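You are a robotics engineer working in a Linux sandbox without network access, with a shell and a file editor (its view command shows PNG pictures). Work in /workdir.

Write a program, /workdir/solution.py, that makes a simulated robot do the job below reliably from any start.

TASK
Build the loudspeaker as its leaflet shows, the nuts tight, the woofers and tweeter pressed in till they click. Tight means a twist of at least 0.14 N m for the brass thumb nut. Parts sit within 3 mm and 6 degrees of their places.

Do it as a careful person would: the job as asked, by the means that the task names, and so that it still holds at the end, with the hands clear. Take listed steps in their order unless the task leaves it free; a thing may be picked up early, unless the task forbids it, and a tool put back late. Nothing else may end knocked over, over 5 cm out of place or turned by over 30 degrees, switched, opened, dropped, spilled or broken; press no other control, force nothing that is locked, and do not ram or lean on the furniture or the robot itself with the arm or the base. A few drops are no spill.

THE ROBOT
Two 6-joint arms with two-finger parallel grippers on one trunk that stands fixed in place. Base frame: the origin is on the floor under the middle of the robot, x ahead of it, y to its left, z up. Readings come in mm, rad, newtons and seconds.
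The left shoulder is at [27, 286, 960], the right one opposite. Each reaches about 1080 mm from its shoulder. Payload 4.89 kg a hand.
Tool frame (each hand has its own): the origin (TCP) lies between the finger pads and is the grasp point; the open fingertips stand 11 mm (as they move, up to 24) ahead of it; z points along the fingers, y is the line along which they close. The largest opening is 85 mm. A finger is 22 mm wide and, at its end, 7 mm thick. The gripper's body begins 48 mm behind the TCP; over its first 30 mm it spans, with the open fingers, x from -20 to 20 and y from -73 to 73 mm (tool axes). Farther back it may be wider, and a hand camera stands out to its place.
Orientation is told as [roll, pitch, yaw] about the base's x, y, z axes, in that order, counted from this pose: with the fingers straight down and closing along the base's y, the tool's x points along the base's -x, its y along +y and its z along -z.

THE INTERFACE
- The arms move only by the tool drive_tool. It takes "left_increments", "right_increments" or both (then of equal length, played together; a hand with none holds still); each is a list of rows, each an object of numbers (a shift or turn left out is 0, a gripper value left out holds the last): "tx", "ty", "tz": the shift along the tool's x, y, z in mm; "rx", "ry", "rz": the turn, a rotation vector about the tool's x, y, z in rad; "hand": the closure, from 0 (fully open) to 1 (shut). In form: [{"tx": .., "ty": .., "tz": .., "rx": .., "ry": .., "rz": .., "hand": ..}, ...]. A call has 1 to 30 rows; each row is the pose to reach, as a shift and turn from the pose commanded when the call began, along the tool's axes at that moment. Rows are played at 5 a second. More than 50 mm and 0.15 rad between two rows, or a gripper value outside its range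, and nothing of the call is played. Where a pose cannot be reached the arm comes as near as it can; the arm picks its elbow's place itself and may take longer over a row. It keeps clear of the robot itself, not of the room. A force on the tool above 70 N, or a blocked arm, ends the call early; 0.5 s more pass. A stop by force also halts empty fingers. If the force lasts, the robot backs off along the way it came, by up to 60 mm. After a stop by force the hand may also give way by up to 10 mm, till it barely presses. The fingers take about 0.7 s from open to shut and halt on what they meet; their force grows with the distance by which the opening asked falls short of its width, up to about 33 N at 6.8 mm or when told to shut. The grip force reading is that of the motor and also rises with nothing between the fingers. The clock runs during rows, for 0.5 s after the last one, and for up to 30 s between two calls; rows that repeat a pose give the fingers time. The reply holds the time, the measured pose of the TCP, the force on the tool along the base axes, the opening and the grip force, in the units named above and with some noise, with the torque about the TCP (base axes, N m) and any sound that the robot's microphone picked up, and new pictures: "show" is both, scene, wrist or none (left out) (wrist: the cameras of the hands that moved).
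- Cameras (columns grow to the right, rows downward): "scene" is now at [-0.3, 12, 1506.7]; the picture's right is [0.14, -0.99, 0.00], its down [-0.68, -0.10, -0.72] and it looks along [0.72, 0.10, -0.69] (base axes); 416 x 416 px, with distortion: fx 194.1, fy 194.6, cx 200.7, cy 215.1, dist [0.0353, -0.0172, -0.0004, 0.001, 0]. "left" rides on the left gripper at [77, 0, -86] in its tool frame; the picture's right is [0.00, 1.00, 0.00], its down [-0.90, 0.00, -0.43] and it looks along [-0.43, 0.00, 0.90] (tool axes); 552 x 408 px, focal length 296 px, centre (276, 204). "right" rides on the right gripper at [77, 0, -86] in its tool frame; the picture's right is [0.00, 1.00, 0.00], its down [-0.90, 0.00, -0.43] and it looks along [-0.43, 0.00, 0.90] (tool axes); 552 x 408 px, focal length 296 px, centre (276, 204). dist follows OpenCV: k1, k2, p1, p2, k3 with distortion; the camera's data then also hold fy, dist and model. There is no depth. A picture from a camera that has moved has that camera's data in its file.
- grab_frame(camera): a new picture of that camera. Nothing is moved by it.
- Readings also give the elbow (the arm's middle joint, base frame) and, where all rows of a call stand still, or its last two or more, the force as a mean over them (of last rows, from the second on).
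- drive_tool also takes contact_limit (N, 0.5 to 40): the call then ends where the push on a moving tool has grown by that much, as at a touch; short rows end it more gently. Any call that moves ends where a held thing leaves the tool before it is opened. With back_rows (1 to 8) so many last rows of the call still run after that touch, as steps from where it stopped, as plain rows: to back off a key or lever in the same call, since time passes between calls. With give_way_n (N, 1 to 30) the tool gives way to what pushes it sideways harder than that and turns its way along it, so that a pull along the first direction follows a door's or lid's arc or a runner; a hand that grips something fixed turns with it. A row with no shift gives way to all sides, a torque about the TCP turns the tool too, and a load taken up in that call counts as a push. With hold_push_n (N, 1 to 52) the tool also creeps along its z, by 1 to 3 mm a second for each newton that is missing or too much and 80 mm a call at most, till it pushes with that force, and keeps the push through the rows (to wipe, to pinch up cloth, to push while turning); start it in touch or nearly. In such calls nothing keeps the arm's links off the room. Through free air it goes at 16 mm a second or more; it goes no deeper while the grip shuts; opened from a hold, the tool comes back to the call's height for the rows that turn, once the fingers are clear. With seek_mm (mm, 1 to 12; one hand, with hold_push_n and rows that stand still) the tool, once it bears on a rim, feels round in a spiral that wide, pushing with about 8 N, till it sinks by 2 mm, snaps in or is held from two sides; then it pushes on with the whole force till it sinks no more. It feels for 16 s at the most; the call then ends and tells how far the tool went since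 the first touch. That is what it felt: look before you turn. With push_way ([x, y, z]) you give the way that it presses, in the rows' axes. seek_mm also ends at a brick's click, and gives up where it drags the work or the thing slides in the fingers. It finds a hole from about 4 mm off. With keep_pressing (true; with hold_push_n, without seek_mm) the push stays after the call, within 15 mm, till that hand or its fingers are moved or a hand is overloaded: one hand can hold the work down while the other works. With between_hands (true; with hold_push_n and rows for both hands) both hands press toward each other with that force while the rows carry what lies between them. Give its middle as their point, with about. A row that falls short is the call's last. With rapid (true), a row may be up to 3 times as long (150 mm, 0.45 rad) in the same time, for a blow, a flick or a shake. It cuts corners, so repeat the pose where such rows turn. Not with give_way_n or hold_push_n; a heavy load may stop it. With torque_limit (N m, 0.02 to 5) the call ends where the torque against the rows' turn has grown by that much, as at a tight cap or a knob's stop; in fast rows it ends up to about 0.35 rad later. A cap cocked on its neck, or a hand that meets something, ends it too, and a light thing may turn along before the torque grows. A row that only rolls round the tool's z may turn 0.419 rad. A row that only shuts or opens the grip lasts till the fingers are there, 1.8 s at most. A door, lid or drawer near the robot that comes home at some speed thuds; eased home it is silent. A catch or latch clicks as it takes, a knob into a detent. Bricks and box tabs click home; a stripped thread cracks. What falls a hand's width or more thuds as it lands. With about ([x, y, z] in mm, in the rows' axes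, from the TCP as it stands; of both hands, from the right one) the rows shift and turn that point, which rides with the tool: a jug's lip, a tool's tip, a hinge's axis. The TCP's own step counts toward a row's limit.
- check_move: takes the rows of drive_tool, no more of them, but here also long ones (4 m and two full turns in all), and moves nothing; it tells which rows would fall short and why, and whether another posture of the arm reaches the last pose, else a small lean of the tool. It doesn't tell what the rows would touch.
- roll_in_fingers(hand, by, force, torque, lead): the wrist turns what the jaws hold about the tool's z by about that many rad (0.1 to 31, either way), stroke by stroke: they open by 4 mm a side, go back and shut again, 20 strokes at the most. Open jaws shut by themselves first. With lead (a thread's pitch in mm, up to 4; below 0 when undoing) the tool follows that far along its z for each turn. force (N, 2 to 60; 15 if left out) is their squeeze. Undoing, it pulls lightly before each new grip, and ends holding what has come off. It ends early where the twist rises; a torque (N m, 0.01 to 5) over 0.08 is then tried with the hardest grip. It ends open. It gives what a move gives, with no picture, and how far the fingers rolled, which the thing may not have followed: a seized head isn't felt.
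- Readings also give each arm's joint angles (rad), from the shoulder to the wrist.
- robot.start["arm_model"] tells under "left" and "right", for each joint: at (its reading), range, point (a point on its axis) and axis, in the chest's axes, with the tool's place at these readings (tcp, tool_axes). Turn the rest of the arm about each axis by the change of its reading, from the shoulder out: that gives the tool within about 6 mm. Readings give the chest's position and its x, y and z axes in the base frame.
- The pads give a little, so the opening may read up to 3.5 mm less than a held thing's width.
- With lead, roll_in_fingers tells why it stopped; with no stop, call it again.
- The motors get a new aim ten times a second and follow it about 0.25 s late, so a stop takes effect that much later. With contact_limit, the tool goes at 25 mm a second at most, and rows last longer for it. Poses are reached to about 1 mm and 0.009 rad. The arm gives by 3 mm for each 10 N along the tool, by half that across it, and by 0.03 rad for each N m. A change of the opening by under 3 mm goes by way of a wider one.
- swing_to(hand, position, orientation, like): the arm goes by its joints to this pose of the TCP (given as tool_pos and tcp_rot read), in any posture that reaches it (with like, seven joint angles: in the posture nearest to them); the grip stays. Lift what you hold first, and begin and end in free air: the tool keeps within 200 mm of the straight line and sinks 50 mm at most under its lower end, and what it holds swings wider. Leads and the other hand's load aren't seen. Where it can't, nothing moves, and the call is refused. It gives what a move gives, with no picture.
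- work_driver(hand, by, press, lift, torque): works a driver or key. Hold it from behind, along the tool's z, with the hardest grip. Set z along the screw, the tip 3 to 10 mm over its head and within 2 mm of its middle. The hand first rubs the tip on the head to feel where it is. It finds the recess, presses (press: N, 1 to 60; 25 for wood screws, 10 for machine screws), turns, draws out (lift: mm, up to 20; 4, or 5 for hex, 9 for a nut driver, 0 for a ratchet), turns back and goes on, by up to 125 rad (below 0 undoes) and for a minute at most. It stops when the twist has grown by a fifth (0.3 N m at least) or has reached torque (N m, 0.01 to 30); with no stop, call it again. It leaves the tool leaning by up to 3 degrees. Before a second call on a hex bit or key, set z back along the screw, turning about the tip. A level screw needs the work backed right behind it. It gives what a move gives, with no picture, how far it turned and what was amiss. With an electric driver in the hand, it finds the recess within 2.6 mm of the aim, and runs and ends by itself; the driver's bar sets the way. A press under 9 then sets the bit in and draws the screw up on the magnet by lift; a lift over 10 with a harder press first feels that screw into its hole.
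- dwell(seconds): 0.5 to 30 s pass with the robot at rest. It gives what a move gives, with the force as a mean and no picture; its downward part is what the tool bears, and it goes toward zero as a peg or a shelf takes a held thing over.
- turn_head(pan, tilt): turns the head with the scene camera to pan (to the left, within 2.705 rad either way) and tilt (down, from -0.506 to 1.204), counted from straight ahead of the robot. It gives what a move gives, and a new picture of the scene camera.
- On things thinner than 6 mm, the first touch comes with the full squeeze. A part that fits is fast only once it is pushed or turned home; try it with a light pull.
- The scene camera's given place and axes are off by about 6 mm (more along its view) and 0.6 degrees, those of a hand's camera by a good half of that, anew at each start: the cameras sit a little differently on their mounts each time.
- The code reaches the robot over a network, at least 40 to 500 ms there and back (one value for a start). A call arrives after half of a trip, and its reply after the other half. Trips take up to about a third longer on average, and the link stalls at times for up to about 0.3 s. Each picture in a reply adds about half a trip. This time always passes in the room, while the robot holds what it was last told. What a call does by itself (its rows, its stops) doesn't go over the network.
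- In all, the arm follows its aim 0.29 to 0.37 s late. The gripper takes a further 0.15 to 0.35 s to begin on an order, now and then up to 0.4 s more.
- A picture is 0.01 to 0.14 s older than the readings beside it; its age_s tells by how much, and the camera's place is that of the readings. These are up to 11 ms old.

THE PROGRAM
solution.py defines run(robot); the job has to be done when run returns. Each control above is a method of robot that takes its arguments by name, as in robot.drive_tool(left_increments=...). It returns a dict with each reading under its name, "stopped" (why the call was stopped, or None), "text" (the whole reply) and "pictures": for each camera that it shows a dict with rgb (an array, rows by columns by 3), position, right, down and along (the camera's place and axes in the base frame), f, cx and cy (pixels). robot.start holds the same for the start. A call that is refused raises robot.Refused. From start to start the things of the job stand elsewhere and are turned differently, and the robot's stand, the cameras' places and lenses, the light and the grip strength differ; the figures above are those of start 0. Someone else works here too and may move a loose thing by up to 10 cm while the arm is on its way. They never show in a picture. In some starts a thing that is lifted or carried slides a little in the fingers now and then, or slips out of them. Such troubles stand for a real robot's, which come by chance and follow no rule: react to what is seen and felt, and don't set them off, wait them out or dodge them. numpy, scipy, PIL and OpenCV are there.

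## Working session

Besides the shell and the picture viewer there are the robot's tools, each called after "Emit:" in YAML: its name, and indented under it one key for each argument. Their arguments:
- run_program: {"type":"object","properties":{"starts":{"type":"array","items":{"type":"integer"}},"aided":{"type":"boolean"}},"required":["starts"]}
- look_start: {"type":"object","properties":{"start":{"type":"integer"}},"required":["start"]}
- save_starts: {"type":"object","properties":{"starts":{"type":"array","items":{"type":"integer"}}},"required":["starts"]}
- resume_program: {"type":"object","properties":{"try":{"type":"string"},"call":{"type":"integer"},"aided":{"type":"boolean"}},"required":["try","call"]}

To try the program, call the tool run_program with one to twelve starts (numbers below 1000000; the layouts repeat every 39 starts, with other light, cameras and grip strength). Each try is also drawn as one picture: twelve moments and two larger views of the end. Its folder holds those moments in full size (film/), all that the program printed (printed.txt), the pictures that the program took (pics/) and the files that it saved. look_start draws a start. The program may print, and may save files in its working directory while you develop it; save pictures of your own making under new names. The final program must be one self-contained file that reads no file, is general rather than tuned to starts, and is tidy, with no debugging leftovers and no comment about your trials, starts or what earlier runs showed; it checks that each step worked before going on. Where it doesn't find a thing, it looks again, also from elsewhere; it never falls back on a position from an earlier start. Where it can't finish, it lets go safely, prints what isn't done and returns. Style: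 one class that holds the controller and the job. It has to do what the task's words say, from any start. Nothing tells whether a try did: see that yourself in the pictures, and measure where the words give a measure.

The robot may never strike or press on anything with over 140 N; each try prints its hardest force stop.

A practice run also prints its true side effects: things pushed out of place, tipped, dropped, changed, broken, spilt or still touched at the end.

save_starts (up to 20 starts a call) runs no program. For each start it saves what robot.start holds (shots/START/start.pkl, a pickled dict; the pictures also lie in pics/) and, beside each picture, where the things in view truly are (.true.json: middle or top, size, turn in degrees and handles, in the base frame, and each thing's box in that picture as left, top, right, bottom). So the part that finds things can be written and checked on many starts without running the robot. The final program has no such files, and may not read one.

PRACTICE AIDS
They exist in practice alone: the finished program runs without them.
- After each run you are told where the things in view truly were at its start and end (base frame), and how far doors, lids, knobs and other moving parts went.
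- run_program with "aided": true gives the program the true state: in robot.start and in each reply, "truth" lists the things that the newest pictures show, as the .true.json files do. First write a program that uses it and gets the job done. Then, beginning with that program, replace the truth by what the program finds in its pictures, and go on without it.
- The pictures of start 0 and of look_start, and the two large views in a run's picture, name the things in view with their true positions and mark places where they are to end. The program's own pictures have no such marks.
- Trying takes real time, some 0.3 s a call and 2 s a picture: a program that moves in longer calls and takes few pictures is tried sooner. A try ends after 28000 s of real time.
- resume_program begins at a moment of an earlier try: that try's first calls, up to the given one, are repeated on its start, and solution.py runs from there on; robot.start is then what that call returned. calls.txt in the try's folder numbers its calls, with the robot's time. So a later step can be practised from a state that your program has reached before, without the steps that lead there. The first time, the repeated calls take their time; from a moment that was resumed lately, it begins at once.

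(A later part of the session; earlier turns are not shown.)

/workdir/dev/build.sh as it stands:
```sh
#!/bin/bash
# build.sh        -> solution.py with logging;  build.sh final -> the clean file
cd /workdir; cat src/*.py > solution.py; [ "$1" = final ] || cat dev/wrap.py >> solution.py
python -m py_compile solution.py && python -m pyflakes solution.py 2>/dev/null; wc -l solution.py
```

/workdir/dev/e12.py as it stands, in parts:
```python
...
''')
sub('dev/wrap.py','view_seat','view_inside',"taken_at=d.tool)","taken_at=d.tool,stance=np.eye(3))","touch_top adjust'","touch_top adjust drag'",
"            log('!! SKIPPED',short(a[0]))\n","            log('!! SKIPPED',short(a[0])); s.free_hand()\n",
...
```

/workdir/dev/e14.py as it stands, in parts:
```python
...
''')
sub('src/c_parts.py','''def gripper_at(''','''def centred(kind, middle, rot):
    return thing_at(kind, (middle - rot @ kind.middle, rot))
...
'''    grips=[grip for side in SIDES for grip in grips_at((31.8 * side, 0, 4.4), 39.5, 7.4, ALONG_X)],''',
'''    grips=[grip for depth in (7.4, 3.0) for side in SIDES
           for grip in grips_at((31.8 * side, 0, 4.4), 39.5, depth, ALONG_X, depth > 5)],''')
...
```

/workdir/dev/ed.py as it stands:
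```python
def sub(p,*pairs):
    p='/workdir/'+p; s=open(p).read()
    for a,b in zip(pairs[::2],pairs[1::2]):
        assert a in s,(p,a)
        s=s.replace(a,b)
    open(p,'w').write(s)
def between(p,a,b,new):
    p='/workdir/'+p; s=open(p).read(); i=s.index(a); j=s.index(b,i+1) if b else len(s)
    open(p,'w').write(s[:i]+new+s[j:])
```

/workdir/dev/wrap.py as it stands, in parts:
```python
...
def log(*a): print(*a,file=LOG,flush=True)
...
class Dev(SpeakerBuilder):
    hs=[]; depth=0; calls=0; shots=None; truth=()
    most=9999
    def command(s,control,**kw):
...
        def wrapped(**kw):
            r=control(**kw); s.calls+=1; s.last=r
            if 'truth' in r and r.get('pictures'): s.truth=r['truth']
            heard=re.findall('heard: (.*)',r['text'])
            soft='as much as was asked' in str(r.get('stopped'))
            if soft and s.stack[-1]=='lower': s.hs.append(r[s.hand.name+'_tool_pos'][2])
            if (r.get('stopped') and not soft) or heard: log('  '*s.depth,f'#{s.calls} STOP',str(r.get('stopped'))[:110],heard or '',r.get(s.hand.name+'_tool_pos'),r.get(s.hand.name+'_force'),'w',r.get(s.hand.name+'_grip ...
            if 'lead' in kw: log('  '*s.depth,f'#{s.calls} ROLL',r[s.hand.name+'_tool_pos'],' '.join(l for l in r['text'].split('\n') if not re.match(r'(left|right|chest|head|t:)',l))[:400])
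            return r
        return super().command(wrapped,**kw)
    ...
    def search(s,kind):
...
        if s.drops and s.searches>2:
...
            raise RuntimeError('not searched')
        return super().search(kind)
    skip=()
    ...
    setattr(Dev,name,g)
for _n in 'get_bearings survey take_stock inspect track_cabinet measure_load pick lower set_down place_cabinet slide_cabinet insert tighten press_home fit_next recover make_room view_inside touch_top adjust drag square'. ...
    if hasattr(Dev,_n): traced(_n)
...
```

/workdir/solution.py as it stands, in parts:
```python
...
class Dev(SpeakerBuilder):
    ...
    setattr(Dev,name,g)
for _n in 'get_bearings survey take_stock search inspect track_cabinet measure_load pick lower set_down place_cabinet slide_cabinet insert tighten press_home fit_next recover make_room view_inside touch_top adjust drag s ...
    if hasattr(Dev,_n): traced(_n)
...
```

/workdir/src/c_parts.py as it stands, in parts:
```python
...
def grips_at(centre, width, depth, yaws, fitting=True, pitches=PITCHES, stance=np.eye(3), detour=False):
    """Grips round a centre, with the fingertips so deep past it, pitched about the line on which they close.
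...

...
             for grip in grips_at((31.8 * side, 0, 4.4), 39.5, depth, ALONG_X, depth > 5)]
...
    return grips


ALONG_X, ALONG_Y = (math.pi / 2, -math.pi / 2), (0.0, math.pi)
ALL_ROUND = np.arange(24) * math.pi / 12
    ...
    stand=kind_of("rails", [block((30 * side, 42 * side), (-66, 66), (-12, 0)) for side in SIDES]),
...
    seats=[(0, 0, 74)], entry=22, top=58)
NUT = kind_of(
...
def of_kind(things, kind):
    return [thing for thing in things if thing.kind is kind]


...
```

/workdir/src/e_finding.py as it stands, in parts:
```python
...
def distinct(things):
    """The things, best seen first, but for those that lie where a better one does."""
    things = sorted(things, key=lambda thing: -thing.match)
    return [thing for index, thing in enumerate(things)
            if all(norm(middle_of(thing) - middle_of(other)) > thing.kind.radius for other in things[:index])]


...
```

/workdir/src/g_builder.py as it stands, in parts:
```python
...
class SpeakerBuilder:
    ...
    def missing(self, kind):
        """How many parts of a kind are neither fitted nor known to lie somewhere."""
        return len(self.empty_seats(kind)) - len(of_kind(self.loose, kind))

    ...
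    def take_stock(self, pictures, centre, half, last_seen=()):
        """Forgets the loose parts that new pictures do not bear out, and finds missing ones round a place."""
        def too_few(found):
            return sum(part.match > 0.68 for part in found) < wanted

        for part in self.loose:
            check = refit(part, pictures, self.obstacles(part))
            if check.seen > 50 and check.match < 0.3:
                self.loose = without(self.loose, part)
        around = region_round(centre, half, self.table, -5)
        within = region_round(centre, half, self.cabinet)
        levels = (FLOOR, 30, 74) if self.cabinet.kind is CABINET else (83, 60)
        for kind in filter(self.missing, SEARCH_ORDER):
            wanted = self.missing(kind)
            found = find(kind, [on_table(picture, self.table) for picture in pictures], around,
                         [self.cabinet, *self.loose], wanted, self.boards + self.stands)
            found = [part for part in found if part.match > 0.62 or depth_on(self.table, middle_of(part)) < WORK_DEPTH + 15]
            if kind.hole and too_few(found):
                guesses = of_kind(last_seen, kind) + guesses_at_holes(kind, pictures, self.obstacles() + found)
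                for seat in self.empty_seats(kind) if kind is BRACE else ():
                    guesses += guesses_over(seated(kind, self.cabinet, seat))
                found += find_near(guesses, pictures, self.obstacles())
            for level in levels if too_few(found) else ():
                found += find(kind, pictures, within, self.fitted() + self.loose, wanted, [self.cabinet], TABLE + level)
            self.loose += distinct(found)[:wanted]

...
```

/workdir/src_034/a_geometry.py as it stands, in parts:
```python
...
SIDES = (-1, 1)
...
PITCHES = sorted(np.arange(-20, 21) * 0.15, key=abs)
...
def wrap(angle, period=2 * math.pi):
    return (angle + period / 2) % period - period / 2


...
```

```bash
cd /workdir/dev; python - <<'EOF'
from ed import *
between('src/c_parts.py','    grips=[grip for depth in (7.4','    seats=[(0, 0, 74)]','''    grips=baffle_grips(),
''')
sub('src/c_parts.py','''ALONG_X, ALONG_Y = (''','''def baffle_grips():
    """Grips on the baffle between two of its holes, or between a hole and its edge."""
    grips = [grip for depth in (7.4, 3.0) for side in SIDES
             for grip in grips_at((31.8 * side, 0, 4.4), 39.5, depth, ALONG_X, depth > 5)]
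    for side, (x, y, width) in itertools.product(SIDES, ((0, 33.6, 43), (72, 37.2, 35.5), (-72, 37.2, 35.5))):
        grips += grips_at((x, y * side, 4.4), width, 7.4, ALONG_Y, False, PITCHES[:5], detour=x != 0)
    return grips


ALONG_X, ALONG_Y = (''')
s=open('/workdir/src/g_builder.py').read()
a=s.index('            for level in levels if too_few'); b=s.index('            if kind.hole and too_few'); c=s.index('            self.loose += distinct(found)')
open('/workdir/src/g_builder.py','w').write(s[:a]+s[b:c]+s[a:b]+s[c:])
sub('dev/wrap.py','''        s.searches=getattr(s,'searches',0)+1
        if s.drops and s.searches>2: raise RuntimeError('not searched')
''','''        if not s.missing(kind): return
        s.searches=getattr(s,'searches',0)+1; log(f'#{s.calls} SEARCH',kind.name)
        if s.drops and s.searches>2:
            if of_kind(s.loose,kind): return
            raise RuntimeError('not searched')
''',"take_stock search inspect","take_stock inspect",
'''    def command(s,control,**kw):
''','''    most=9999
    def command(s,control,**kw):
        if s.calls>s.most: raise ValueError('call budget')
''')
EOF
export OMP_NUM_THREADS=1; timeout 100 python t37.py 17 11 16;  timeout 450 python t38.py cases; sed -n '/def take_stock/,/def search/p' ../src/g_builder.py
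```

```text
11 107 baffle [ 77. -80.  52.] normal [-0.02 -0.81  0.58] low 0.9 1.5s None {'reach': 84, 'self': 108}
16 114 baffle [   0. -131.    4.] normal [0. 0. 1.] low -0.1 0.1s left w39.5 detourFalse T9 directFalse st0.0 {}
17 105 baffle [104. -49.  80.] normal [ 0. -0.  1.] low 74.7 2.9s left w35.5 detourTrue T0 directFalse st0.0 {}
0 109 240 brace 2.5s e2.1 m0.71 n677
1 111 275 brace 2.3s e3.3 m0.82 n427
2 113 241 brace 23.7s e1.3 m0.75 n725
3 106 227 brace 63.1s e1.4 m0.67 n703
4 110 302 brace 3.9s e0.9 m0.74 n818
5 107 314 brace 11.4s e1.2 m0.77 n748
6 108 256 brace 6.0s e0.6 m0.81 n802
7 112 386 brace 6.5s e0.6 m0.79 n669
8 114 272 brace 71.5s 
9 114 322 brace 83.3s e197.0 m0.76 n632 | e0.9 m0.66 n815
10 115 253 brace 14.2s e4.0 m0.72 n579
11 107 676 baffle 10.3s e1.2 m0.69 n727
12 110 419 baffle 13.6s e1.3 m0.82 n646
13 111 342 baffle 11.4s e1.3 m0.71 n712
14 112 1823 baffle 11.3s e0.4 m0.87 n722
15 113 564 baffle 8.9s e0.6 m0.83 n616
16 114 670 baffle 0.8s e1.0 m0.79 n721
17 105 373 baffle 6.7s e1.1 m0.86 n657
    def take_stock(self, pictures, centre, half, last_seen=()):
        """Forgets the loose parts that new pictures do not bear out, and finds missing ones round a place."""
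        def too_few(found):
            return sum(part.match > 0.68 for part in found) < wanted

        for part in self.loose:
            check = refit(part, pictures, self.obstacles(part))
            if check.seen > 50 and check.match < 0.3:
                self.loose = without(self.loose, part)
        around = region_round(centre, half, self.table, -5)
        within = region_round(centre, half, self.cabinet)
        levels = (FLOOR, 30, 74) if self.cabinet.kind is CABINET else (83, 60)
        for kind in filter(self.missing, SEARCH_ORDER):
            wanted = self.missing(kind)
            found = find(kind, [on_table(picture, self.table) for picture in pictures], around,
                         [self.cabinet, *self.loose], wanted, self.boards + self.stands)
            found = [part for part in found if part.match > 0.62 or depth_on(self.table, middle_of(part)) < WORK_DEPTH + 15]
            if kind.hole and too_few(found):
                guesses = of_kind(last_seen, kind) + guesses_at_holes(kind, pictures, self.obstacles() + found)
                for seat in self.empty_seats(kind) if kind is BRACE else ():
                    guesses += guesses_over(seated(kind, self.cabinet, seat))
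                found += find_near(guesses, pictures, self.obstacles())
            for level in levels if too_few(found) else ():
                found += find(kind, pictures, within, self.fitted() + self.loose, wanted, [self.cabinet], TABLE + level)
            self.loose += distinct(found)[:wanted]

    def search(self, kind):
```

```bash
cd /workdir; dev/build.sh; cat >> solution.py <<'EOF'
Dev.drops={'brace':1,'baffle':1,'thumb nut':1,'tweeter':1,'woofer':1}; Dev.skip=('crossover board','damping pad'); Dev.most=950
EOF
python -m py_compile solution.py
```

```text
1988 solution.py
```

Emit:
run_program:
  starts: [116,117,118,119,120,121,122,123,124,125,126,127]
  aided: true

```text
start 116: the program ran to its end; ended at 2444 s after 785 calls; force stops 0; side effects: none; picture: runs/035_start116/film.png
truly, at the start (base frame, mm): speaker cabinet middle [808.0, 113.0, 788.0], turned -91.0 degrees; cabinet brace middle [651.0, 533.0, 778.0], turned -5.0 degrees; cabinet brace middle [640.0, 393.0, 778.0], turned -5.0 degrees; crossover board middle [822.0, -187.0, 760.0], turned -94.0 degrees; damping pad middle [714.0, 360.0, 758.0], turned 83.0 degrees; damping pad middle [658.0, 155.0, 750.0], turned 168.0 degrees; front baffle middle [845.0, 446.0, 764.0], turned -95.0 degrees; woofer middle [712.0, -78.0, 766.0], turned -40.0 degrees; woofer middle [667.0, -234.0, 766.0], turned 159.0 degrees; tweeter middle [799.0, -284.0, 761.0], turned 86.0 degrees; brass thumb nut middle [601.0, -87.0, 748.0], turned -25.0 degrees; brass thumb nut middle [741.0, -396.0, 746.0], turned 91.0 degrees; brass thumb nut middle [604.0, -163.0, 750.0], turned -93.0 degrees; brass thumb nut middle [873.0, -81.0, 754.0], turned -144.0 degrees; speaker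 panel board middle [775.0, 452.0, 750.0], turned -95.0 degrees; speaker parts board middle [767.0, -186.0, 744.0], turned -89.0 degrees
truly, at the end (base frame, mm): speaker cabinet middle [773.0, 131.0, 788.0], turned -91.0 degrees; crossover board middle [822.0, -188.0, 760.0], turned -94.0 degrees; damping pad middle [714.0, 360.0, 758.0], turned 83.0 degrees; damping pad middle [658.0, 155.0, 750.0], turned 168.0 degrees; front baffle middle [772.0, 131.0, 819.0], turned -91.0 degrees; woofer middle [773.0, 203.0, 815.0], turned -82.0 degrees; woofer middle [772.0, 59.0, 815.0], turned 125.0 degrees; tweeter middle [772.0, 131.0, 820.0], turned 94.0 degrees; brass thumb nut middle [729.0, 19.0, 830.0], turned -136.0 degrees; brass thumb nut middle [867.0, 51.0, 746.0], turned -35.0 degrees
Setback: dropped on purpose.
Setback: dropped on purpose.
Setback: dropped on purpose.
Setback: dropped on purpose.
Setback: dropped on purpose.
Setback: the fingers met something on their way to the thumb nut.
Setback: dropped on purpose.
Setback: the thumb nut is not where it was.
Setback: the thumb nut is not where it was.
Setback: the thumb nut is not where it was.
Setback: the thumb nut is not where it was.
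Setback: the thumb nut is not where it was.
Setback: dropped on purpose.
Setback: dropped on purpose.
Setback: dropped on purpose.
Setback: the woofer does not go into its seat.
Setback: dropped on purpose.
The loudspeaker is built.

start 117: the program ran to its end; ended at 543 s after 204 calls; force stops 0; side effects: none; picture: runs/035_start117/film.png
truly, at the start (base frame, mm): speaker cabinet middle [925.0, 128.0, 788.0], turned -82.0 degrees; cabinet brace middle [738.0, 545.0, 778.0], turned -5.0 degrees; cabinet brace middle [725.0, 406.0, 778.0], turned -5.0 degrees; crossover board middle [922.0, -376.0, 752.0], turned 92.0 degrees; damping pad middle [804.0, 504.0, 758.0], turned 106.0 degrees; damping pad middle [787.0, 352.0, 758.0], turned -106.0 degrees; front baffle middle [931.0, 457.0, 764.0], turned -95.0 degrees; woofer middle [869.0, -229.0, 766.0], turned 84.0 degrees; woofer middle [697.0, -54.0, 763.0], turned -97.0 degrees; tweeter middle [788.0, -376.0, 753.0], turned -111.0 degrees; brass thumb nut middle [819.0, 9.0, 746.0], turned -73.0 degrees; brass thumb nut middle [752.0, 102.0, 746.0], turned 170.0 degrees; brass thumb nut middle [1071.0, -162.0, 746.0], turned 26.0 degrees; brass thumb nut middle [942.0, -290.0, 754.0], turned 45.0 degrees; speaker parts board middle [866.0, -173.0, 744.0], turned -90.0 degrees
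truly, at the end (base frame, mm): speaker cabinet middle [760.0, 113.0, 788.0], turned -73.0 degrees; cabinet brace middle [738.0, 545.0, 778.0], turned -5.0 degrees; cabinet brace middle [903.0, 192.0, 782.0], turned 15.0 degrees; crossover board middle [922.0, -376.0, 752.0], turned 92.0 degrees; damping pad middle [804.0, 504.0, 758.0], turned 106.0 degrees; damping pad middle [788.0, 352.0, 758.0], turned -106.0 degrees; front baffle middle [931.0, 457.0, 764.0], turned -95.0 degrees; woofer middle [869.0, -229.0, 766.0], turned 84.0 degrees; woofer middle [697.0, -54.0, 763.0], turned -97.0 degrees; tweeter middle [788.0, -376.0, 753.0], turned -111.0 degrees; brass thumb nut middle [1071.0, -162.0, 746.0], turned 26.0 degrees; brass thumb nut middle [942.0, -290.0, 754.0], turned 45.0 degrees
Setback: the thumb nut slipped out of the fingers.
Setback: the thumb nut slipped out of the fingers.
Setback: dropped on purpose.
Setback: something is in the way of the brace.
Setback: something is in the way of the brace.
Setback: something is in the way of the brace.
Setback: something is in the way of the brace.
Setback: something is in the way of the brace.
Gave up: something is in the way of the brace. Not fitted: 2 x brace, 1 x baffle, 4 x thumb nut, 1 x tweeter, 2 x woofer.

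start 118: the program ran to its end; ended at 1862 s after 719 calls; force stops 0; side effects: none; picture: runs/035_start118/film.png
truly, at the start (base frame, mm): speaker cabinet middle [868.0, 73.0, 788.0], turned -91.0 degrees; cabinet brace middle [684.0, 445.0, 778.0], turned -1.0 degrees; cabinet brace middle [682.0, 305.0, 778.0], turned -1.0 degrees; crossover board middle [952.0, -176.0, 760.0], turned 74.0 degrees; damping pad middle [762.0, 434.0, 758.0], turned -91.0 degrees; damping pad middle [752.0, 275.0, 758.0], turned 127.0 degrees; front baffle middle [883.0, 373.0, 764.0], turned -91.0 degrees; woofer middle [751.0, 107.0, 758.0], turned -69.0 degrees; woofer middle [685.0, -326.0, 766.0], turned 98.0 degrees; tweeter middle [862.0, -367.0, 761.0], turned 54.0 degrees; brass thumb nut middle [635.0, -239.0, 746.0], turned -138.0 degrees; brass thumb nut middle [641.0, 30.0, 746.0], turned 63.0 degrees; brass thumb nut middle [755.0, -8.0, 746.0], turned 63.0 degrees; speaker panel board middle [813.0, 373.0, 750.0], turned -91.0 degrees; speaker parts board middle [828.0, -234.0, 744.0], turned -93.0 degrees
truly, at the end (base frame, mm): speaker cabinet middle [750.0, 58.0, 788.0], turned -92.0 degrees; cabinet brace middle [752.0, 77.0, 765.0], turned -85.0 degrees; crossover board middle [952.0, -176.0, 760.0], turned 74.0 degrees; damping pad middle [762.0, 434.0, 758.0], turned -91.0 degrees; damping pad middle [752.0, 275.0, 758.0], turned 127.0 degrees; front baffle middle [750.0, 57.0, 827.0], turned -92.0 degrees; woofer middle [745.0, -156.0, 766.0], turned -89.0 degrees; woofer middle [685.0, -326.0, 766.0], turned 98.0 degrees; tweeter middle [862.0, -367.0, 761.0], turned 54.0 degrees; brass thumb nut middle [635.0,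 -239.0, 746.0], turned -138.0 degrees; brass thumb nut middle [890.0, -84.0, 751.0], turned 170.0 degrees; brass thumb nut middle [641.0, 30.0, 746.0], turned 63.0 degrees; brass thumb nut middle [842.0, -157.0, 754.0], turned 62.0 degrees
Setback: dropped on purpose.
Setback: the brace does not go home.
Setback: there is no way to grip the brace.
Setback: there is no way to grip the brace.
Setback: there is no way to grip the brace.
Setback: there is no way to grip the brace.
Setback: the brace does not go home.
Setback: the brace does not go home.
Setback: the brace does not go home.
Setback: the brace does not go home.
Setback: the brace does not go home.
Setback: the brace does not go home.
Setback: dropped on purpose.
Setback: the baffle does not go into its seat.
Setback: the baffle does not go home.
Setback: the cabinet is not to be seen.
Setback: the cabinet is not to be seen.
Setback: the cabinet is not to be seen.
Gave up: too many setbacks. Not fitted: 1 x baffle, 4 x thumb nut, 1 x tweeter, 2 x woofer.

start 119: the program ran to its end; ended at 2347 s after 735 calls; force stops 0; side effects: none; picture: runs/035_start119/film.png
truly, at the start (base frame, mm): speaker cabinet middle [864.0, 70.0, 788.0], turned 95.0 degrees; cabinet brace middle [631.0, 472.0, 778.0], turned 1.0 degrees; cabinet brace middle [633.0, 332.0, 778.0], turned 1.0 degrees; crossover board middle [698.0, 81.0, 752.0], turned -159.0 degrees; damping pad middle [654.0, 177.0, 750.0], turned 15.0 degrees; damping pad middle [692.0, 493.0, 758.0], turned -48.0 degrees; front baffle middle [832.0, 406.0, 764.0], turned -89.0 degrees; woofer middle [625.0, -93.0, 763.0], turned -92.0 degrees; woofer middle [793.0, -166.0, 766.0], turned 118.0 degrees; tweeter middle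 [655.0, -356.0, 761.0], turned 137.0 degrees; brass thumb nut middle [914.0, -261.0, 754.0], turned 92.0 degrees; brass thumb nut middle [817.0, -239.0, 754.0], turned -78.0 degrees; brass thumb nut middle [869.0, -100.0, 754.0], turned 88.0 degrees; brass thumb nut middle [863.0, -207.0, 754.0], turned -25.0 degrees; speaker parts board middle [776.0, -236.0, 744.0], turned -88.0 degrees; speaker panel board middle [762.0, 404.0, 750.0], turned -89.0 degrees
truly, at the end (base frame, mm): speaker cabinet middle [743.0, 39.0, 788.0], turned 78.0 degrees; cabinet brace middle [684.0, 335.0, 751.0], turned -20.0 degrees; crossover board middle [671.0, -218.0, 760.0], turned -120.0 degrees; damping pad middle [654.0, 177.0, 750.0], turned 15.0 degrees; damping pad middle [692.0, 493.0, 758.0], turned -48.0 degrees; front baffle middle [743.0, 40.0, 819.0], turned -102.0 degrees; woofer middle [757.0, 111.0, 815.0], turned 47.0 degrees; woofer middle [728.0, -31.0, 815.0], turned 164.0 degrees; tweeter middle [743.0, 40.0, 820.0], turned 135.0 degrees; brass thumb nut middle [679.0, -62.0, 830.0], turned 75.0 degrees; brass thumb nut middle [791.0, -208.0, 754.0], turned -63.0 degrees; brass thumb nut middle [763.0, -79.0, 830.0], turned -48.0 degrees
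Setback: dropped on purpose.
Setback: the fingers met something on their way to the brace.
Setback: the fingers met something on their way to the brace.
Setback: the fingers met something on their way to the brace.
Setback: the fingers met something on their way to the brace.
Setback: the fingers met something on their way to the brace.
Setback: dropped on purpose.
Setback: dropped on purpose.
Setback: there is no way to grip the thumb nut.
Setback: there is no way to grip the thumb nut.
Setback: there is no way to grip the thumb nut.
Setback: there is no way to grip the thumb nut.
Setback: dropped on purpose.
Setback: dropped on purpose.
Setback: dropped on purpose.
Setback: the woofer is not where it was.
Setback: the woofer is not where it was.
Setback: dropped on purpose.
Setback: dropped on purpose.
The loudspeaker is built.

start 120: the program ran to its end; ended at 2341 s after 683 calls; force stops 0; side effects: none; picture: runs/035_start120/film.png
truly, at the start (base frame, mm): speaker cabinet middle [654.0, 544.0, 788.0], turned -88.0 degrees; cabinet brace middle [262.0, 718.0, 778.0], turned 40.0 degrees; cabinet brace middle [352.0, 611.0, 778.0], turned 40.0 degrees; crossover board middle [795.0, 388.0, 760.0], turned -54.0 degrees; damping pad middle [443.0, 644.0, 758.0], turned -18.0 degrees; damping pad middle [234.0, 811.0, 754.0], turned -49.0 degrees; front baffle middle [461.0, 792.0, 764.0], turned -50.0 degrees; woofer middle [855.0, 482.0, 766.0], turned 1.0 degrees; woofer middle [938.0, 241.0, 766.0], turned 169.0 degrees; tweeter middle [893.0, 73.0, 753.0], turned 147.0 degrees; brass thumb nut middle [778.0, 159.0, 754.0], turned 70.0 degrees; brass thumb nut middle [559.0, 319.0, 746.0], turned -173.0 degrees; brass thumb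 nut middle [720.0, 295.0, 754.0], turned 75.0 degrees; speaker panel board middle [407.0, 748.0, 750.0], turned -50.0 degrees
truly, at the end (base frame, mm): speaker cabinet middle [654.0, 542.0, 788.0], turned -89.0 degrees; crossover board middle [795.0, 388.0, 760.0], turned -54.0 degrees; damping pad middle [443.0, 644.0, 758.0], turned -18.0 degrees; front baffle middle [654.0, 542.0, 819.0], turned -89.0 degrees; woofer middle [655.0, 470.0, 815.0], turned 66.0 degrees; woofer middle [652.0, 614.0, 815.0], turned 4.0 degrees; tweeter middle [654.0, 542.0, 820.0], turned 76.0 degrees; brass thumb nut middle [609.0, 654.0, 830.0], turned -169.0 degrees; speaker panel board middle [407.0, 748.0, 750.0], turned -50.0 degrees
Setback: dropped on purpose.
Setback: dropped on purpose.
Setback: dropped on purpose.
Setback: dropped on purpose.
Setback: dropped on purpose.
Setback: dropped on purpose.
Setback: dropped on purpose.
Setback: dropped on purpose.
Setback: dropped on purpose.
Setback: dropped on purpose.
The loudspeaker is built.

start 121: the program ran to its end; ended at 2477 s after 835 calls; force stops 0; side effects: none; picture: runs/035_start121/film.png
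truly, at the start (base frame, mm): speaker cabinet middle [866.0, 67.0, 788.0], turned -88.0 degrees; cabinet brace middle [690.0, 457.0, 778.0], turned 6.0 degrees; cabinet brace middle [704.0, 318.0, 778.0], turned 6.0 degrees; crossover board middle [939.0, -165.0, 760.0], turned -54.0 degrees; damping pad middle [744.0, 462.0, 758.0], turned -78.0 degrees; damping pad middle [992.0, 432.0, 755.0], turned -2.0 degrees; front baffle middle [896.0, 408.0, 764.0], turned -84.0 degrees; woofer middle [693.0, 155.0, 758.0], turned -99.0 degrees; woofer middle [680.0, -92.0, 766.0], turned 132.0 degrees; tweeter middle [713.0, -409.0, 753.0], turned -108.0 degrees; brass thumb nut middle [782.0, -150.0, 754.0], turned 55.0 degrees; brass thumb nut middle [847.0, -131.0, 754.0], turned -58.0 degrees; brass thumb nut middle [925.0, -399.0, 746.0], turned -88.0 degrees; brass thumb nut middle [653.0, -206.0, 749.0], turned -103.0 degrees; speaker parts board middle [816.0, -223.0, 744.0], turned -89.0 degrees
truly, at the end (base frame, mm): speaker cabinet middle [747.0, 53.0, 788.0], turned -54.0 degrees; cabinet brace middle [808.0, 144.0, 743.0], turned -166.0 degrees; cabinet brace middle [726.0, 82.0, 782.0], turned 126.0 degrees; crossover board middle [939.0, -166.0, 760.0], turned -54.0 degrees; damping pad middle [744.0, 462.0, 758.0], turned -78.0 degrees; damping pad middle [992.0, 432.0, 755.0], turned -2.0 degrees; front baffle middle [747.0, 53.0, 819.0], turned -54.0 degrees; woofer middle [790.0, -5.0, 815.0], turned -168.0 degrees; woofer middle [851.0, 155.0, 762.0], turned 46.0 degrees; tweeter middle [747.0, 53.0, 820.0], turned -103.0 degrees; brass thumb nut middle [715.0, 169.0, 830.0], turned 169.0 degrees; brass thumb nut middle [647.0, 119.0, 830.0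], turned -118.0 degrees; brass thumb nut middle [779.0, -63.0, 830.0], turned -170.0 degrees
Setback: dropped on purpose.
Setback: dropped on purpose.
Setback: the fingers met something on their way to the brace.
Setback: the fingers met something on their way to the brace.
Setback: the fingers met something on their way to the brace.
Setback: the fingers met something on their way to the brace.
Setback: the fingers met something on their way to the brace.
Setback: dropped on purpose.
Setback: dropped on purpose.
Setback: dropped on purpose.
Setback: dropped on purpose.
Setback: dropped on purpose.
Setback: dropped on purpose.
Setback: dropped on purpose.
Setback: the woofer is not where it was.
Setback: no woofer is to be seen.
Setback: not searched.
Setback: not searched.
Setback: not searched.
Setback: not searched.
Setback: not searched.
The loudspeaker is built.

start 122: the program ran to its end; ended at 1750 s after 695 calls; force stops 0; side effects: none; picture: runs/035_start122/film.png
truly, at the start (base frame, mm): speaker cabinet middle [874.0, 27.0, 788.0], turned -99.0 degrees; cabinet brace middle [690.0, 421.0, 778.0], turned 5.0 degrees; cabinet brace middle [703.0, 282.0, 778.0], turned 5.0 degrees; crossover board middle [737.0, -501.0, 752.0], turned 95.0 degrees; damping pad middle [750.0, 377.0, 758.0], turned 56.0 degrees; damping pad middle [711.0, 37.0, 750.0], turned 61.0 degrees; front baffle middle [895.0, 370.0, 764.0], turned -85.0 degrees; woofer middle [778.0, -286.0, 766.0], turned -163.0 degrees; woofer middle [691.0, -76.0, 758.0], turned 22.0 degrees; tweeter middle [823.0, -414.0, 761.0], turned -69.0 degrees; brass thumb nut middle [842.0, -173.0, 754.0], turned 127.0 degrees; brass thumb nut middle [855.0, -323.0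, 754.0], turned 14.0 degrees; brass thumb nut middle [1032.0, -261.0, 746.0], turned -51.0 degrees; brass thumb nut middle [660.0, -231.0, 754.0], turned 31.0 degrees; speaker parts board middle [806.0, -286.0, 744.0], turned -89.0 degrees
truly, at the end (base frame, mm): speaker cabinet middle [763.0, 17.0, 788.0], turned -64.0 degrees; cabinet brace middle [739.0, 81.0, 755.0], turned 98.0 degrees; crossover board middle [737.0, -501.0, 752.0], turned 95.0 degrees; damping pad middle [750.0, 377.0, 758.0], turned 56.0 degrees; damping pad middle [780.0, 275.0, 758.0], turned 90.0 degrees; front baffle middle [763.0, 16.0, 822.0], turned -64.0 degrees; woofer middle [778.0, -286.0, 766.0], turned -163.0 degrees; woofer middle [691.0, -76.0, 758.0], turned 22.0 degrees; tweeter middle [823.0, -414.0, 761.0], turned -69.0 degrees; brass thumb nut middle [842.0, -173.0, 754.0], turned 127.0 degrees; brass thumb nut middle [855.0, -323.0, 754.0], turned 14.0 degrees; brass thumb nut middle [1032.0, -261.0, 746.0], turned -51.0 degrees; brass thumb nut middle [660.0, -231.0, 754.0], turned 31.0 degrees
Setback: dropped on purpose.
Setback: the brace does not go home.
Setback: the brace does not go home.
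Setback: the brace does not go home.
Setback: the brace does not go home.
Setback: the brace does not go home.
Setback: the brace is not where it was.
Setback: the brace does not go home.
Setback: the brace does not go home.
Setback: the brace does not go home.
Setback: the brace does not go home.
Setback: the brace does not go home.
Setback: dropped on purpose.
Setback: the left arm did not get where it was sent.
Setback: the cabinet is not to be seen.
Setback: the cabinet is not to be seen.
Setback: the cabinet is not to be seen.
Setback: the cabinet is not to be seen.
Gave up: too many setbacks. Not fitted: 1 x baffle, 4 x thumb nut, 1 x tweeter, 2 x woofer.

start 123: the program ran to its end; ended at 2361 s after 772 calls; force stops 0; side effects: none; picture: runs/035_start123/film.png
truly, at the start (base frame, mm): speaker cabinet middle [786.0, -10.0, 788.0], turned -172.0 degrees; cabinet brace middle [695.0, 360.0, 778.0], turned -2.0 degrees; cabinet brace middle [691.0, 220.0, 778.0], turned -2.0 degrees; crossover board middle [965.0, 48.0, 752.0], turned -165.0 degrees; damping pad middle [762.0, 293.0, 758.0], turned -153.0 degrees; damping pad middle [687.0, 126.0, 754.0], turned 26.0 degrees; front baffle middle [893.0, 285.0, 764.0], turned -92.0 degrees; woofer middle [786.0, -259.0, 766.0], turned -111.0 degrees; woofer middle [919.0, -197.0, 766.0], turned 94.0 degrees; tweeter middle [878.0, -410.0, 761.0], turned -73.0 degrees; brass thumb nut middle [737.0, -123.0, 746.0], turned 113.0 degrees; brass thumb nut middle [713.0, -213.0, 754.0], turned -68.0 degrees; brass thumb nut middle [965.0, -373.0, 754.0], turned -48.0 degrees; brass thumb nut middle [869.0, -286.0, 754.0], turned -133.0 degrees; speaker panel board middle [823.0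, 287.0, 750.0], turned -92.0 degrees; speaker parts board middle [835.0, -316.0, 744.0], turned -92.0 degrees
truly, at the end (base frame, mm): speaker cabinet middle [740.0, -28.0, 788.0], turned -130.0 degrees; cabinet brace middle [763.0, 0.0, 782.0], turned -130.0 degrees; cabinet brace middle [741.0, 111.0, 757.0], turned -6.0 degrees; crossover board middle [965.0, 48.0, 752.0], turned -165.0 degrees; damping pad middle [763.0, 294.0, 758.0], turned -152.0 degrees; damping pad middle [684.0, 122.0, 754.0], turned 25.0 degrees; front baffle middle [741.0, -29.0, 819.0], turned -130.0 degrees; woofer middle [694.0, -84.0, 814.0], turned -73.0 degrees; woofer middle [787.0, 27.0, 815.0], turned 148.0 degrees; tweeter middle [741.0, -29.0, 820.0], turned -67.0 degrees; brass thumb nut middle [845.0, 31.0, 830.0], turned 122.0 degrees; brass thumb nut middle [636.0, -88.0, 830.0], turned -84.0 degrees; brass thumb nut middle [658.0, -58.0, 830.0], turned -41.0 degrees; brass thumb nut middle [701.0, -142.0, 830.0], turned -157.0 degrees
Setback: dropped on purpose.
Setback: the brace is not where it was.
Setback: the brace is not where it was.
Setback: the brace is not where it was.
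Setback: the brace is not where it was.
Setback: the brace is not where it was.
Setback: dropped on purpose.
Setback: the fingers met something on their way to the thumb nut.
Setback: the fingers met something on their way to the thumb nut.
Setback: the fingers met something on their way to the thumb nut.
Setback: the fingers met something on their way to the thumb nut.
Setback: the fingers met something on their way to the thumb nut.
Setback: the fingers met something on their way to the thumb nut.
Setback: the fingers met something on their way to the thumb nut.
Setback: the fingers met something on their way to the thumb nut.
Setback: the fingers met something on their way to the thumb nut.
Setback: dropped on purpose.
Setback: dropped on purpose.
Setback: dropped on purpose.
Setback: dropped on purpose.
Setback: dropped on purpose.
Setback: the fingers met something on their way to the woofer.
Setback: the fingers met something on their way to the woofer.
Setback: the fingers met something on their way to the woofer.
Setback: the fingers met something on their way to the woofer.
Setback: the fingers met something on their way to the woofer.
Setback: the woofer is not where it was.
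Setback: dropped on purpose.
The loudspeaker is built.

start 124: the program ran to its end; ended at 1986 s after 686 calls; force stops 0; side effects: none; picture: runs/035_start124/film.png
truly, at the start (base frame, mm): speaker cabinet middle [780.0, 126.0, 788.0], turned -94.0 degrees; cabinet brace middle [626.0, 507.0, 778.0], turned 2.0 degrees; cabinet brace middle [632.0, 367.0, 778.0], turned 2.0 degrees; crossover board middle [681.0, -357.0, 756.0], turned -101.0 degrees; damping pad middle [669.0, 606.0, 754.0], turned -11.0 degrees; damping pad middle [659.0, 150.0, 750.0], turned -125.0 degrees; front baffle middle [829.0, 445.0, 764.0], turned -88.0 degrees; woofer middle [905.0, -151.0, 766.0], turned -164.0 degrees; woofer middle [801.0, -237.0, 766.0], turned 161.0 degrees; tweeter middle [894.0, -254.0, 761.0], turned 180.0 degrees; brass thumb nut middle [656.0, -294.0, 754.0], turned -148.0 degrees; brass thumb nut middle [716.0, -174.0, 754.0], turned -111.0 degrees; brass thumb nut middle [717.0, -49.0, 750.0], turned 172.0 degrees; brass thumb nut middle [660.0, 51.0, 746.0], turned 111.0 degrees; speaker panel board middle [759.0, 442.0, 750.0], turned -88.0 degrees; speaker parts board middle [783.0, -189.0, 744.0], turned -88.0 degrees
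truly, at the end (base frame, mm): speaker cabinet middle [781.0, 92.0, 788.0], turned -94.0 degrees; cabinet brace middle [784.0, 130.0, 788.0], turned -94.0 degrees; cabinet brace middle [791.0, 150.0, 755.0], turned 73.0 degrees; crossover board middle [681.0, -357.0, 756.0], turned -101.0 degrees; damping pad middle [669.0, 606.0, 754.0], turned -11.0 degrees; damping pad middle [659.0, 150.0, 750.0], turned -125.0 degrees; front baffle middle [781.0, 92.0, 822.0], turned -94.0 degrees; woofer middle [905.0, -151.0, 766.0], turned -164.0 degrees; woofer middle [801.0, -237.0, 766.0], turned 161.0 degrees; tweeter middle [894.0, -254.0, 761.0], turned 180.0 degrees; brass thumb nut middle [656.0, -294.0, 754.0], turned -148.0 degrees; brass thumb nut middle [716.0, -174.0, 754.0], turned -111.0 degrees; brass thumb nut middle [717.0, -49.0, 750.0], turned 172.0 degrees; brass thumb nut middle [660.0, 51.0, 746.0], turned 111.0 degrees
Setback: dropped on purpose.
Setback: the brace slipped out of the fingers.
Setback: the brace does not go home.
Setback: there is no way to grip the brace.
Setback: there is no way to grip the brace.
Setback: there is no way to grip the brace.
Setback: the brace does not go home.
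Setback: the brace does not go home.
Setback: the brace does not go home.
Setback: the brace does not go home.
Setback: the brace does not go home.
Setback: the brace does not go home.
Setback: dropped on purpose.
Setback: the left arm did not get where it was sent.
Setback: the cabinet is not to be seen.
Setback: the cabinet is not to be seen.
Setback: the cabinet is not to be seen.
Setback: the cabinet is not to be seen.
Gave up: too many setbacks. Not fitted: 1 x baffle, 4 x thumb nut, 1 x tweeter, 2 x woofer.

start 125: the program ran to its end; ended at 2157 s after 672 calls; force stops 0; side effects: none; picture: runs/035_start125/film.png
truly, at the start (base frame, mm): speaker cabinet middle [808.0, 86.0, 788.0], turned -91.0 degrees; cabinet brace middle [647.0, 465.0, 778.0], turned 0.0 degrees; cabinet brace middle [647.0, 325.0, 778.0], turned 0.0 degrees; crossover board middle [803.0, -174.0, 760.0], turned 69.0 degrees; damping pad middle [705.0, 475.0, 758.0], turned 77.0 degrees; damping pad middle [703.0, 261.0, 758.0], turned 97.0 degrees; front baffle middle [847.0, 395.0, 764.0], turned -90.0 degrees; woofer middle [675.0, 44.0, 758.0], turned 146.0 degrees; woofer middle [591.0, -327.0, 762.0], turned -177.0 degrees; tweeter middle [707.0, -268.0, 761.0], turned -64.0 degrees; brass thumb nut middle [736.0, -158.0, 754.0], turned 13.0 degrees; brass thumb nut middle [818.0, -76.0, 751.0], turned -3.0 degrees; brass thumb nut middle [803.0, -307.0, 754.0], turned 25.0 degrees; brass thumb nut middle [675.0, -181.0, 754.0], turned -145.0 degrees; speaker parts board middle [766.0, -223.0, 744.0], turned -90.0 degrees; speaker panel board middle [777.0, 395.0, 750.0], turned -90.0 degrees
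truly, at the end (base frame, mm): speaker cabinet middle [776.0, 71.0, 788.0], turned -75.0 degrees; crossover board middle [804.0, -175.0, 760.0], turned 69.0 degrees; damping pad middle [704.0, 475.0, 758.0], turned 77.0 degrees; damping pad middle [703.0, 263.0, 758.0], turned 97.0 degrees; front baffle middle [777.0, 71.0, 819.0], turned -75.0 degrees; woofer middle [758.0, 140.0, 815.0], turned 25.0 degrees; woofer middle [795.0, 1.0, 815.0], turned -177.0 degrees; tweeter middle [777.0, 71.0, 820.0], turned -62.0 degrees; brass thumb nut middle [789.0, 191.0, 830.0], turned -1.0 degrees; brass thumb nut middle [846.0, -27.0, 830.0], turned -94.0 degrees; brass thumb nut middle [764.0, -49.0, 830.0], turned -160.0 degrees
Setback: dropped on purpose.
Setback: dropped on purpose.
Setback: dropped on purpose.
Setback: dropped on purpose.
Setback: the thumb nut is not where it was.
Setback: dropped on purpose.
Setback: dropped on purpose.
Setback: dropped on purpose.
Setback: dropped on purpose.
Setback: dropped on purpose.
Setback: dropped on purpose.
The loudspeaker is built.

start 126: the program ran to its end; ended at 2017 s after 587 calls; force stops 0; side effects: none; picture: runs/035_start126/film.png
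truly, at the start (base frame, mm): speaker cabinet middle [846.0, 24.0, 788.0], turned 82.0 degrees; cabinet brace middle [647.0, 418.0, 778.0], turned 2.0 degrees; cabinet brace middle [651.0, 278.0, 778.0], turned 2.0 degrees; crossover board middle [837.0, -349.0, 760.0], turned -83.0 degrees; damping pad middle [709.0, 337.0, 758.0], turned -176.0 degrees; damping pad middle [662.0, -26.0, 750.0], turned -26.0 degrees; front baffle middle [849.0, 354.0, 764.0], turned -88.0 degrees; woofer middle [706.0, 88.0, 758.0], turned 140.0 degrees; woofer middle [768.0, -171.0, 766.0], turned 30.0 degrees; tweeter middle [674.0, -394.0, 761.0], turned 68.0 degrees; brass thumb nut middle [596.0, -346.0, 746.0], turned -166.0 degrees; brass thumb nut middle [728.0, 19.0, 746.0], turned -113.0 degrees; brass thumb nut middle [676.0, -131.0, 750.0], turned 93.0 degrees; brass thumb nut middle [733.0, -30.0, 746.0], turned -32.0 degrees; speaker parts board middle [766.0, -273.0, 744.0], turned -90.0 degrees
truly, at the end (base frame, mm): speaker cabinet middle [817.0, 38.0, 788.0], turned 90.0 degrees; cabinet brace middle [818.0, 75.0, 782.0], turned 91.0 degrees; crossover board middle [837.0, -349.0, 760.0], turned -83.0 degrees; damping pad middle [709.0, 337.0, 758.0], turned -176.0 degrees; damping pad middle [662.0, -26.0, 750.0], turned -26.0 degrees; front baffle middle [818.0, 38.0, 819.0], turned -89.0 degrees; woofer middle [817.0, 110.0, 815.0], turned 78.0 degrees; woofer middle [818.0, -34.0, 815.0], turned 140.0 degrees; tweeter middle [818.0, 38.0, 820.0], turned 64.0 degrees; brass thumb nut middle [776.0, -75.0, 830.0], turned 170.0 degrees; brass thumb nut middle [774.0, 150.0, 830.0], turned -132.0 degrees; brass thumb nut middle [859.0, 151.0, 830.0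], turned 178.0 degrees; brass thumb nut middle [861.0, -74.0, 830.0], turned -177.0 degrees
Setback: dropped on purpose.
Setback: dropped on purpose.
Setback: dropped on purpose.
Setback: dropped on purpose.
Setback: dropped on purpose.
Setback: dropped on purpose.
Setback: dropped on purpose.
Setback: dropped on purpose.
Setback: dropped on purpose.
Setback: dropped on purpose.
The loudspeaker is built.

start 127: the program ran to its end; ended at 2819 s after 934 calls; force stops 0; side effects: spk brace1 on the floor; picture: runs/035_start127/film.png
truly, at the start (base frame, mm): speaker cabinet middle [898.0, 11.0, 788.0], turned 30.0 degrees; cabinet brace middle [754.0, 383.0, 778.0], turned -1.0 degrees; cabinet brace middle [751.0, 243.0, 778.0], turned -1.0 degrees; crossover board middle [894.0, -333.0, 760.0], turned -116.0 degrees; damping pad middle [833.0, 456.0, 756.0], turned -47.0 degrees; damping pad middle [820.0, 271.0, 758.0], turned -109.0 degrees; front baffle middle [953.0, 309.0, 764.0], turned -91.0 degrees; woofer middle [744.0, -319.0, 766.0], turned 126.0 degrees; woofer middle [917.0, -189.0, 766.0], turned 41.0 degrees; tweeter middle [922.0, -459.0, 753.0], turned -143.0 degrees; brass thumb nut middle [709.0, -69.0, 746.0], turned -137.0 degrees; brass thumb nut middle [799.0, -395.0, 754.0], turned 31.0 degrees; brass thumb nut middle [722.0, 60.0, 746.0], turned -85.0 degrees; brass thumb nut middle [746.0, -133.0, 746.0], turned 122.0 degrees; speaker parts board middle [868.0, -305.0, 744.0], turned -88.0 degrees; speaker panel board middle [883.0, 311.0, 750.0], turned -91.0 degrees
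truly, at the end (base frame, mm): speaker cabinet middle [793.0, 23.0, 788.0], turned 98.0 degrees; cabinet brace middle [788.0, 60.0, 782.0], turned -82.0 degrees; cabinet brace middle [914.0, -108.0, 3.0], turned -34.0 degrees; crossover board middle [894.0, -333.0, 760.0], turned -116.0 degrees; damping pad middle [833.0, 457.0, 756.0], turned -47.0 degrees; damping pad middle [820.0, 271.0, 758.0], turned -109.0 degrees; front baffle middle [793.0, 23.0, 819.0], turned -82.0 degrees; woofer middle [783.0, 94.0, 814.0], turned 165.0 degrees; woofer middle [802.0, -48.0, 814.0], turned -115.0 degrees; brass thumb nut middle [820.0, 141.0, 830.0], turned -173.0 degrees; brass thumb nut middle [766.0, -94.0, 830.0], turned -7.0 degrees; brass thumb nut middle [735.0, 129.0, 830.0], turned 71.0 degrees; brass thumb nut middle [850.0, -82.0, 830.0], turned 89.0 degrees
Setback: dropped on purpose.
Setback: the brace is not where it was.
Setback: no brace is to be seen.
Setback: not searched.
Setback: not searched.
Setback: not searched.
Setback: not searched.
Setback: dropped on purpose.
Setback: dropped on purpose.
Setback: dropped on purpose.
Setback: dropped on purpose.
Setback: dropped on purpose.
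Setback: dropped on purpose.
Setback: not searched.
Setback: not searched.
Setback: the tweeter is not where it was.
Setback: not searched.
Setback: not searched.
Setback: dropped on purpose.
Setback: the woofer does not go home.
Setback: the woofer does not go into its seat.
Setback: the fingers did not close on the woofer as they should.
Setback: the woofer is not where it was.
Setback: the woofer is not where it was.
Setback: dropped on purpose.
Setback: the woofer does not go home.
Setback: the woofer does not go home.
Setback: the woofer does not go home.
Setback: the left arm did not get where it was sent.
Setback: the woofer does not go home.
The loudspeaker is built.
```

```bash
cd /workdir; python dev/drops.py 035; for r in 116 117 118 119 120 121 122 123 124 125 126 127; do tail -1 runs/035_start$r/log.txt; done
```

```text
== 035_start116
   #65 brace [434 133 38]T0 [268 144 38]T0 ok@87
   #108 brace [388 137 19]T87 [37 -0 42]T0 ok@169
   #190 baffl [231 -59 57]T21 ok@231
   #274 thumb [68 72 6]T0 [-494 36 6]T0 [-261 174 10]T52 ok@314
   #362 thumb [113 43 90]T0 [-493 37 6]T0 [-1 105 6]T0 [-178 -95 14]T0 MET ok@400
   #428 thumb [112 42 90]T0 [-495 35 6]T0 [112 -43 90]T0 [-47 -88 6]T180 LOST* SKIP
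   #499 thumb [112 42 90]T0 [-137 40 6]T0 [111 -43 90]T0 [-47 -88 6]T180 ok@561
   #591 tweet [-248 -15 21]T0 ok@613
   #635 woofe [72 -0 74]T0 [-333 111 26]T0 NOSEAT ok@730
   #752 woofe [71 1 75]T0 [-312 85 26]T0 ok@777
== 035_start117
   #147 brace [421 -102 38]T0 [188 -43 20]T86 something is in the way of the brace* SKIP
== 035_start118
   #106 brace [385 72 38]T0 [32 1 23]T90 ok@202 the brace does not go home NOGRIP* SKIP ok@295 the brace does not go home ok@336 the brace does not go home ok@377 the brace does not go home ok@417 the br
   #533 baffl [80 -147 9]T178 NOSEAT ok@652 the baffle does not go home UNSEEN*
== 035_start119
   #86 brace [403 197 38]T0 [279 118 11]T90 MET* SKIP ok@191
   #214 baffl [362 -16 24]T0 ok@236
   #259 thumb [-259 -226 14]T0 [-257 -126 14]T0 [-119 -86 12]T141 [-217 -165 14]T0 NOGRIP*
   #426 thumb SKIP ok@444
   #471 thumb [-259 -228 14]T0 [-232 -96 14]T0 [-31 130 6]T0 [-113 -43 90]T0 ok@497 ok@531
   #560 tweet [-390 -0 21]T0 ok@582 LOST*
   #635 woofe [-138 115 24]T72 [-193 -89 26]T0 ok@679
   #705 woofe [167 -79 18]T0 [-72 0 75]T0 ok@727
== 035_start120
   #71 brace [190 385 38]T0 [71 244 38]T0 ok@95
   #116 brace [6 108 3]T90 [37 0 42]T0 ok@180
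   #202 baffl [248 180 24]T0 ok@225
   #248 thumb [-51 -294 6]T0 [-113 43 95]T0 [-251 -56 14]T0 ok@270
   #298 thumb [-48 -296 6]T0 [-112 43 90]T0 [-137 -49 6]T0
   #338 thumb [-48 -296 6]T0 [-112 43 90]T0 [-18 102 6]T180 ok@400 ok@432
   #459 thumb [-384 -121 14]T0 [-113 -43 90]T0 ok@480
   #526 tweet [-38 142 17]T66 ok@570
   #591 woofe [-64 -199 26]T0 [-306 -278 26]T0 ok@613
   #635 woofe [-72 0 75]T0 [-72 -105 24]T72 ok@675
== 035_start121
   #88 brace [360 -194 38]T0 [157 -74 30]T0 ok@111
   #132 brace [38 -104 3]T90 [36 -0 42]T0 MET* SKIP
   #231 baffl [200 -331 24]T0 ok@254
   #276 thumb [-184 93 14]T0 [-152 20 12]T146 ok@326
   #374 thumb [-113 -42 90]T0 [34 -104 12]T0 ok@402
   #450 thumb [-113 -41 90]T0 [113 -42 90]T0 [-194 27 14]T0 ok@471
   #498 thumb [-113 -42 90]T0 [112 -42 90]T0 [35 52 90]T0 ok@524
   #553 tweet [-241 204 21]T0 ok@574
   #602 woofe [-295 97 26]T0 [-21 89 24]T72 LOST ok@726 UNSEEN SKIP
== 035_start122
   #86 brace [385 -112 38]T0 [48 10 54]T90 ok@118 the brace does not go home ok@164 the brace does not go home ok@212 the brace does not go home ok@260 the brace does not go home ok@309 the brace does no
   #595 baffl [154 -181 24]T9 ok@619 ARM UNSEEN*
== 035_start123
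   #96 brace [271 280 38]T0 [113 94 18]T77 LOST* SKIP ok@205
   #227 baffl [279 58 23]T8 ok@251 MET* SKIP MET*
   #421 thumb [169 122 14]T0 ok@446
   #475 thumb [112 -42 90]T0 [-162 -93 14]T0 [-120 -262 14]T0 ok@497
   #527 thumb [112 -42 90]T0 [-161 -92 14]T0 [-77 45 90]T180 [-113 -42 90]T0 ok@550
   #580 tweet [-0 0 81]T0 ok@602
   #626 woofe [-72 1 74]T0 [-16 -244 26]T0 MET* SKIP LOST
   #735 woofe [-72 1 74]T0 [61 -31 102]T0 ok@757
== 035_start124
   #64 brace [400 180 38]T0 [168 86 8]T93 slip ok@214 the brace does not go home NOGRIP* SKIP ok@316 the brace does not go home ok@365 the brace does not go home ok@410 the brace does not go home ok@457 
   #588 baffl [288 -30 22]T8 ok@611 ARM UNSEEN*
== 035_start125
   #67 brace [415 21 38]T0 [154 8 30]T0 ok@90
   #111 brace [292 15 38]T0 [37 -0 42]T0 ok@134
   #155 baffl [293 -155 24]T0 ok@179
   #218 thumb [-135 -62 6]T180 LOST ok@267
   #298 thumb [-87 76 6]T0 [-112 -41 90]T0 [-216 166 14]T0 ok@325
   #354 thumb [113 -42 90]T0 [-112 -42 90]T0 [-371 75 14]T0 [-197 144 14]T0 ok@377
   #406 thumb [113 -42 90]T0 [-113 -41 90]T0 [-228 105 14]T180 [-113 44 90]T0 ok@473
   #502 tweet [-18 11 97]T0 ok@525
   #553 woofe [33 134 18]T180 [-337 280 22]T14 ok@616
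   #638 woofe [71 -1 75]T0 [-337 283 18]T0 ok@660
== 035_start126
   #64 brace [384 167 38]T0 [254 164 38]T0 ok@88
   #109 brace [390 225 6]T98 [38 0 42]T0 ok@173
   #196 baffl [198 -31 55]T19 ok@219
   #241 thumb [-18 90 6]T0 [-167 143 10]T45 [-113 110 6]T0
   #265 thumb [6 81 6]T0 [-166 143 10]T45 [-111 110 6]T0 ok@290 ok@318
   #364 thumb [113 43 90]T0 [112 -42 95]T0 [-112 -42 90]T0 ok@385
   #413 thumb [-335 194 14]T0 [112 44 90]T0 [112 -41 90]T0 [-113 -41 90]T0 ok@438
   #465 tweet [-305 107 21]T0 ok@486
   #512 woofe [56 109 18]T0 [-208 52 26]T0 ok@534
   #556 woofe [72 1 75]T0 [-97 10 102]T0 ok@579
== 035_start127
   #87 brace [359 -14 38]T0 [-150 -101 -737]T90 ok@115 LOST UNSEEN SKIP
   #236 baffl [32 -150 9]T178 ok@277
   #298 thumb [-80 96 6]T0 [-14 98 6]T0 [-149 69 6]T0 ok@319
   #347 thumb [-80 96 6]T0 [54 69 6]T0 [-112 -42 90]T0 ok@389
   #418 thumb [112 -42 90]T0 [-416 52 14]T0 [-99 32 95]T90 [-113 -41 90]T0
   #462 thumb [113 -42 90]T0 [163 -130 14]T0 [-112 -41 90]T0 ok@484 ok@513
   #540 tweet [-94 -18 29]T21 LOST SKIP
   #588 woofe [-333 94 26]T0 [-174 -54 24]T72 ok@629 the woofer does not go home NOSEAT CLOSE LOST* SKIP
   #731 woofe [-65 12 111]T0 [-72 0 74]T0 ok@754 the woofer does not go home ok@796 the woofer does not go home ok@830 the woofer does not go home ok@872 ARM ok@911 the woofer does not go home SKIP
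END calls 785 t 2443.8 real 3278 cpu 188
END calls 204 t 543.2 real 910 cpu 117
END calls 719 t 1862.0 real 3981 cpu 855
END calls 735 t 2346.9 real 3661 cpu 281
END calls 683 t 2341.1 real 3262 cpu 181
END calls 835 t 2476.9 real 3999 cpu 365
END calls 695 t 1749.2 real 3423 cpu 549
END calls 772 t 2360.8 real 5280 cpu 1328
END calls 686 t 1986.3 real 4236 cpu 1132
END calls 672 t 2157.0 real 2845 cpu 111
END calls 587 t 2017.1 real 2686 cpu 145
END calls 934 t 2818.9 real 5692 cpu 926
```

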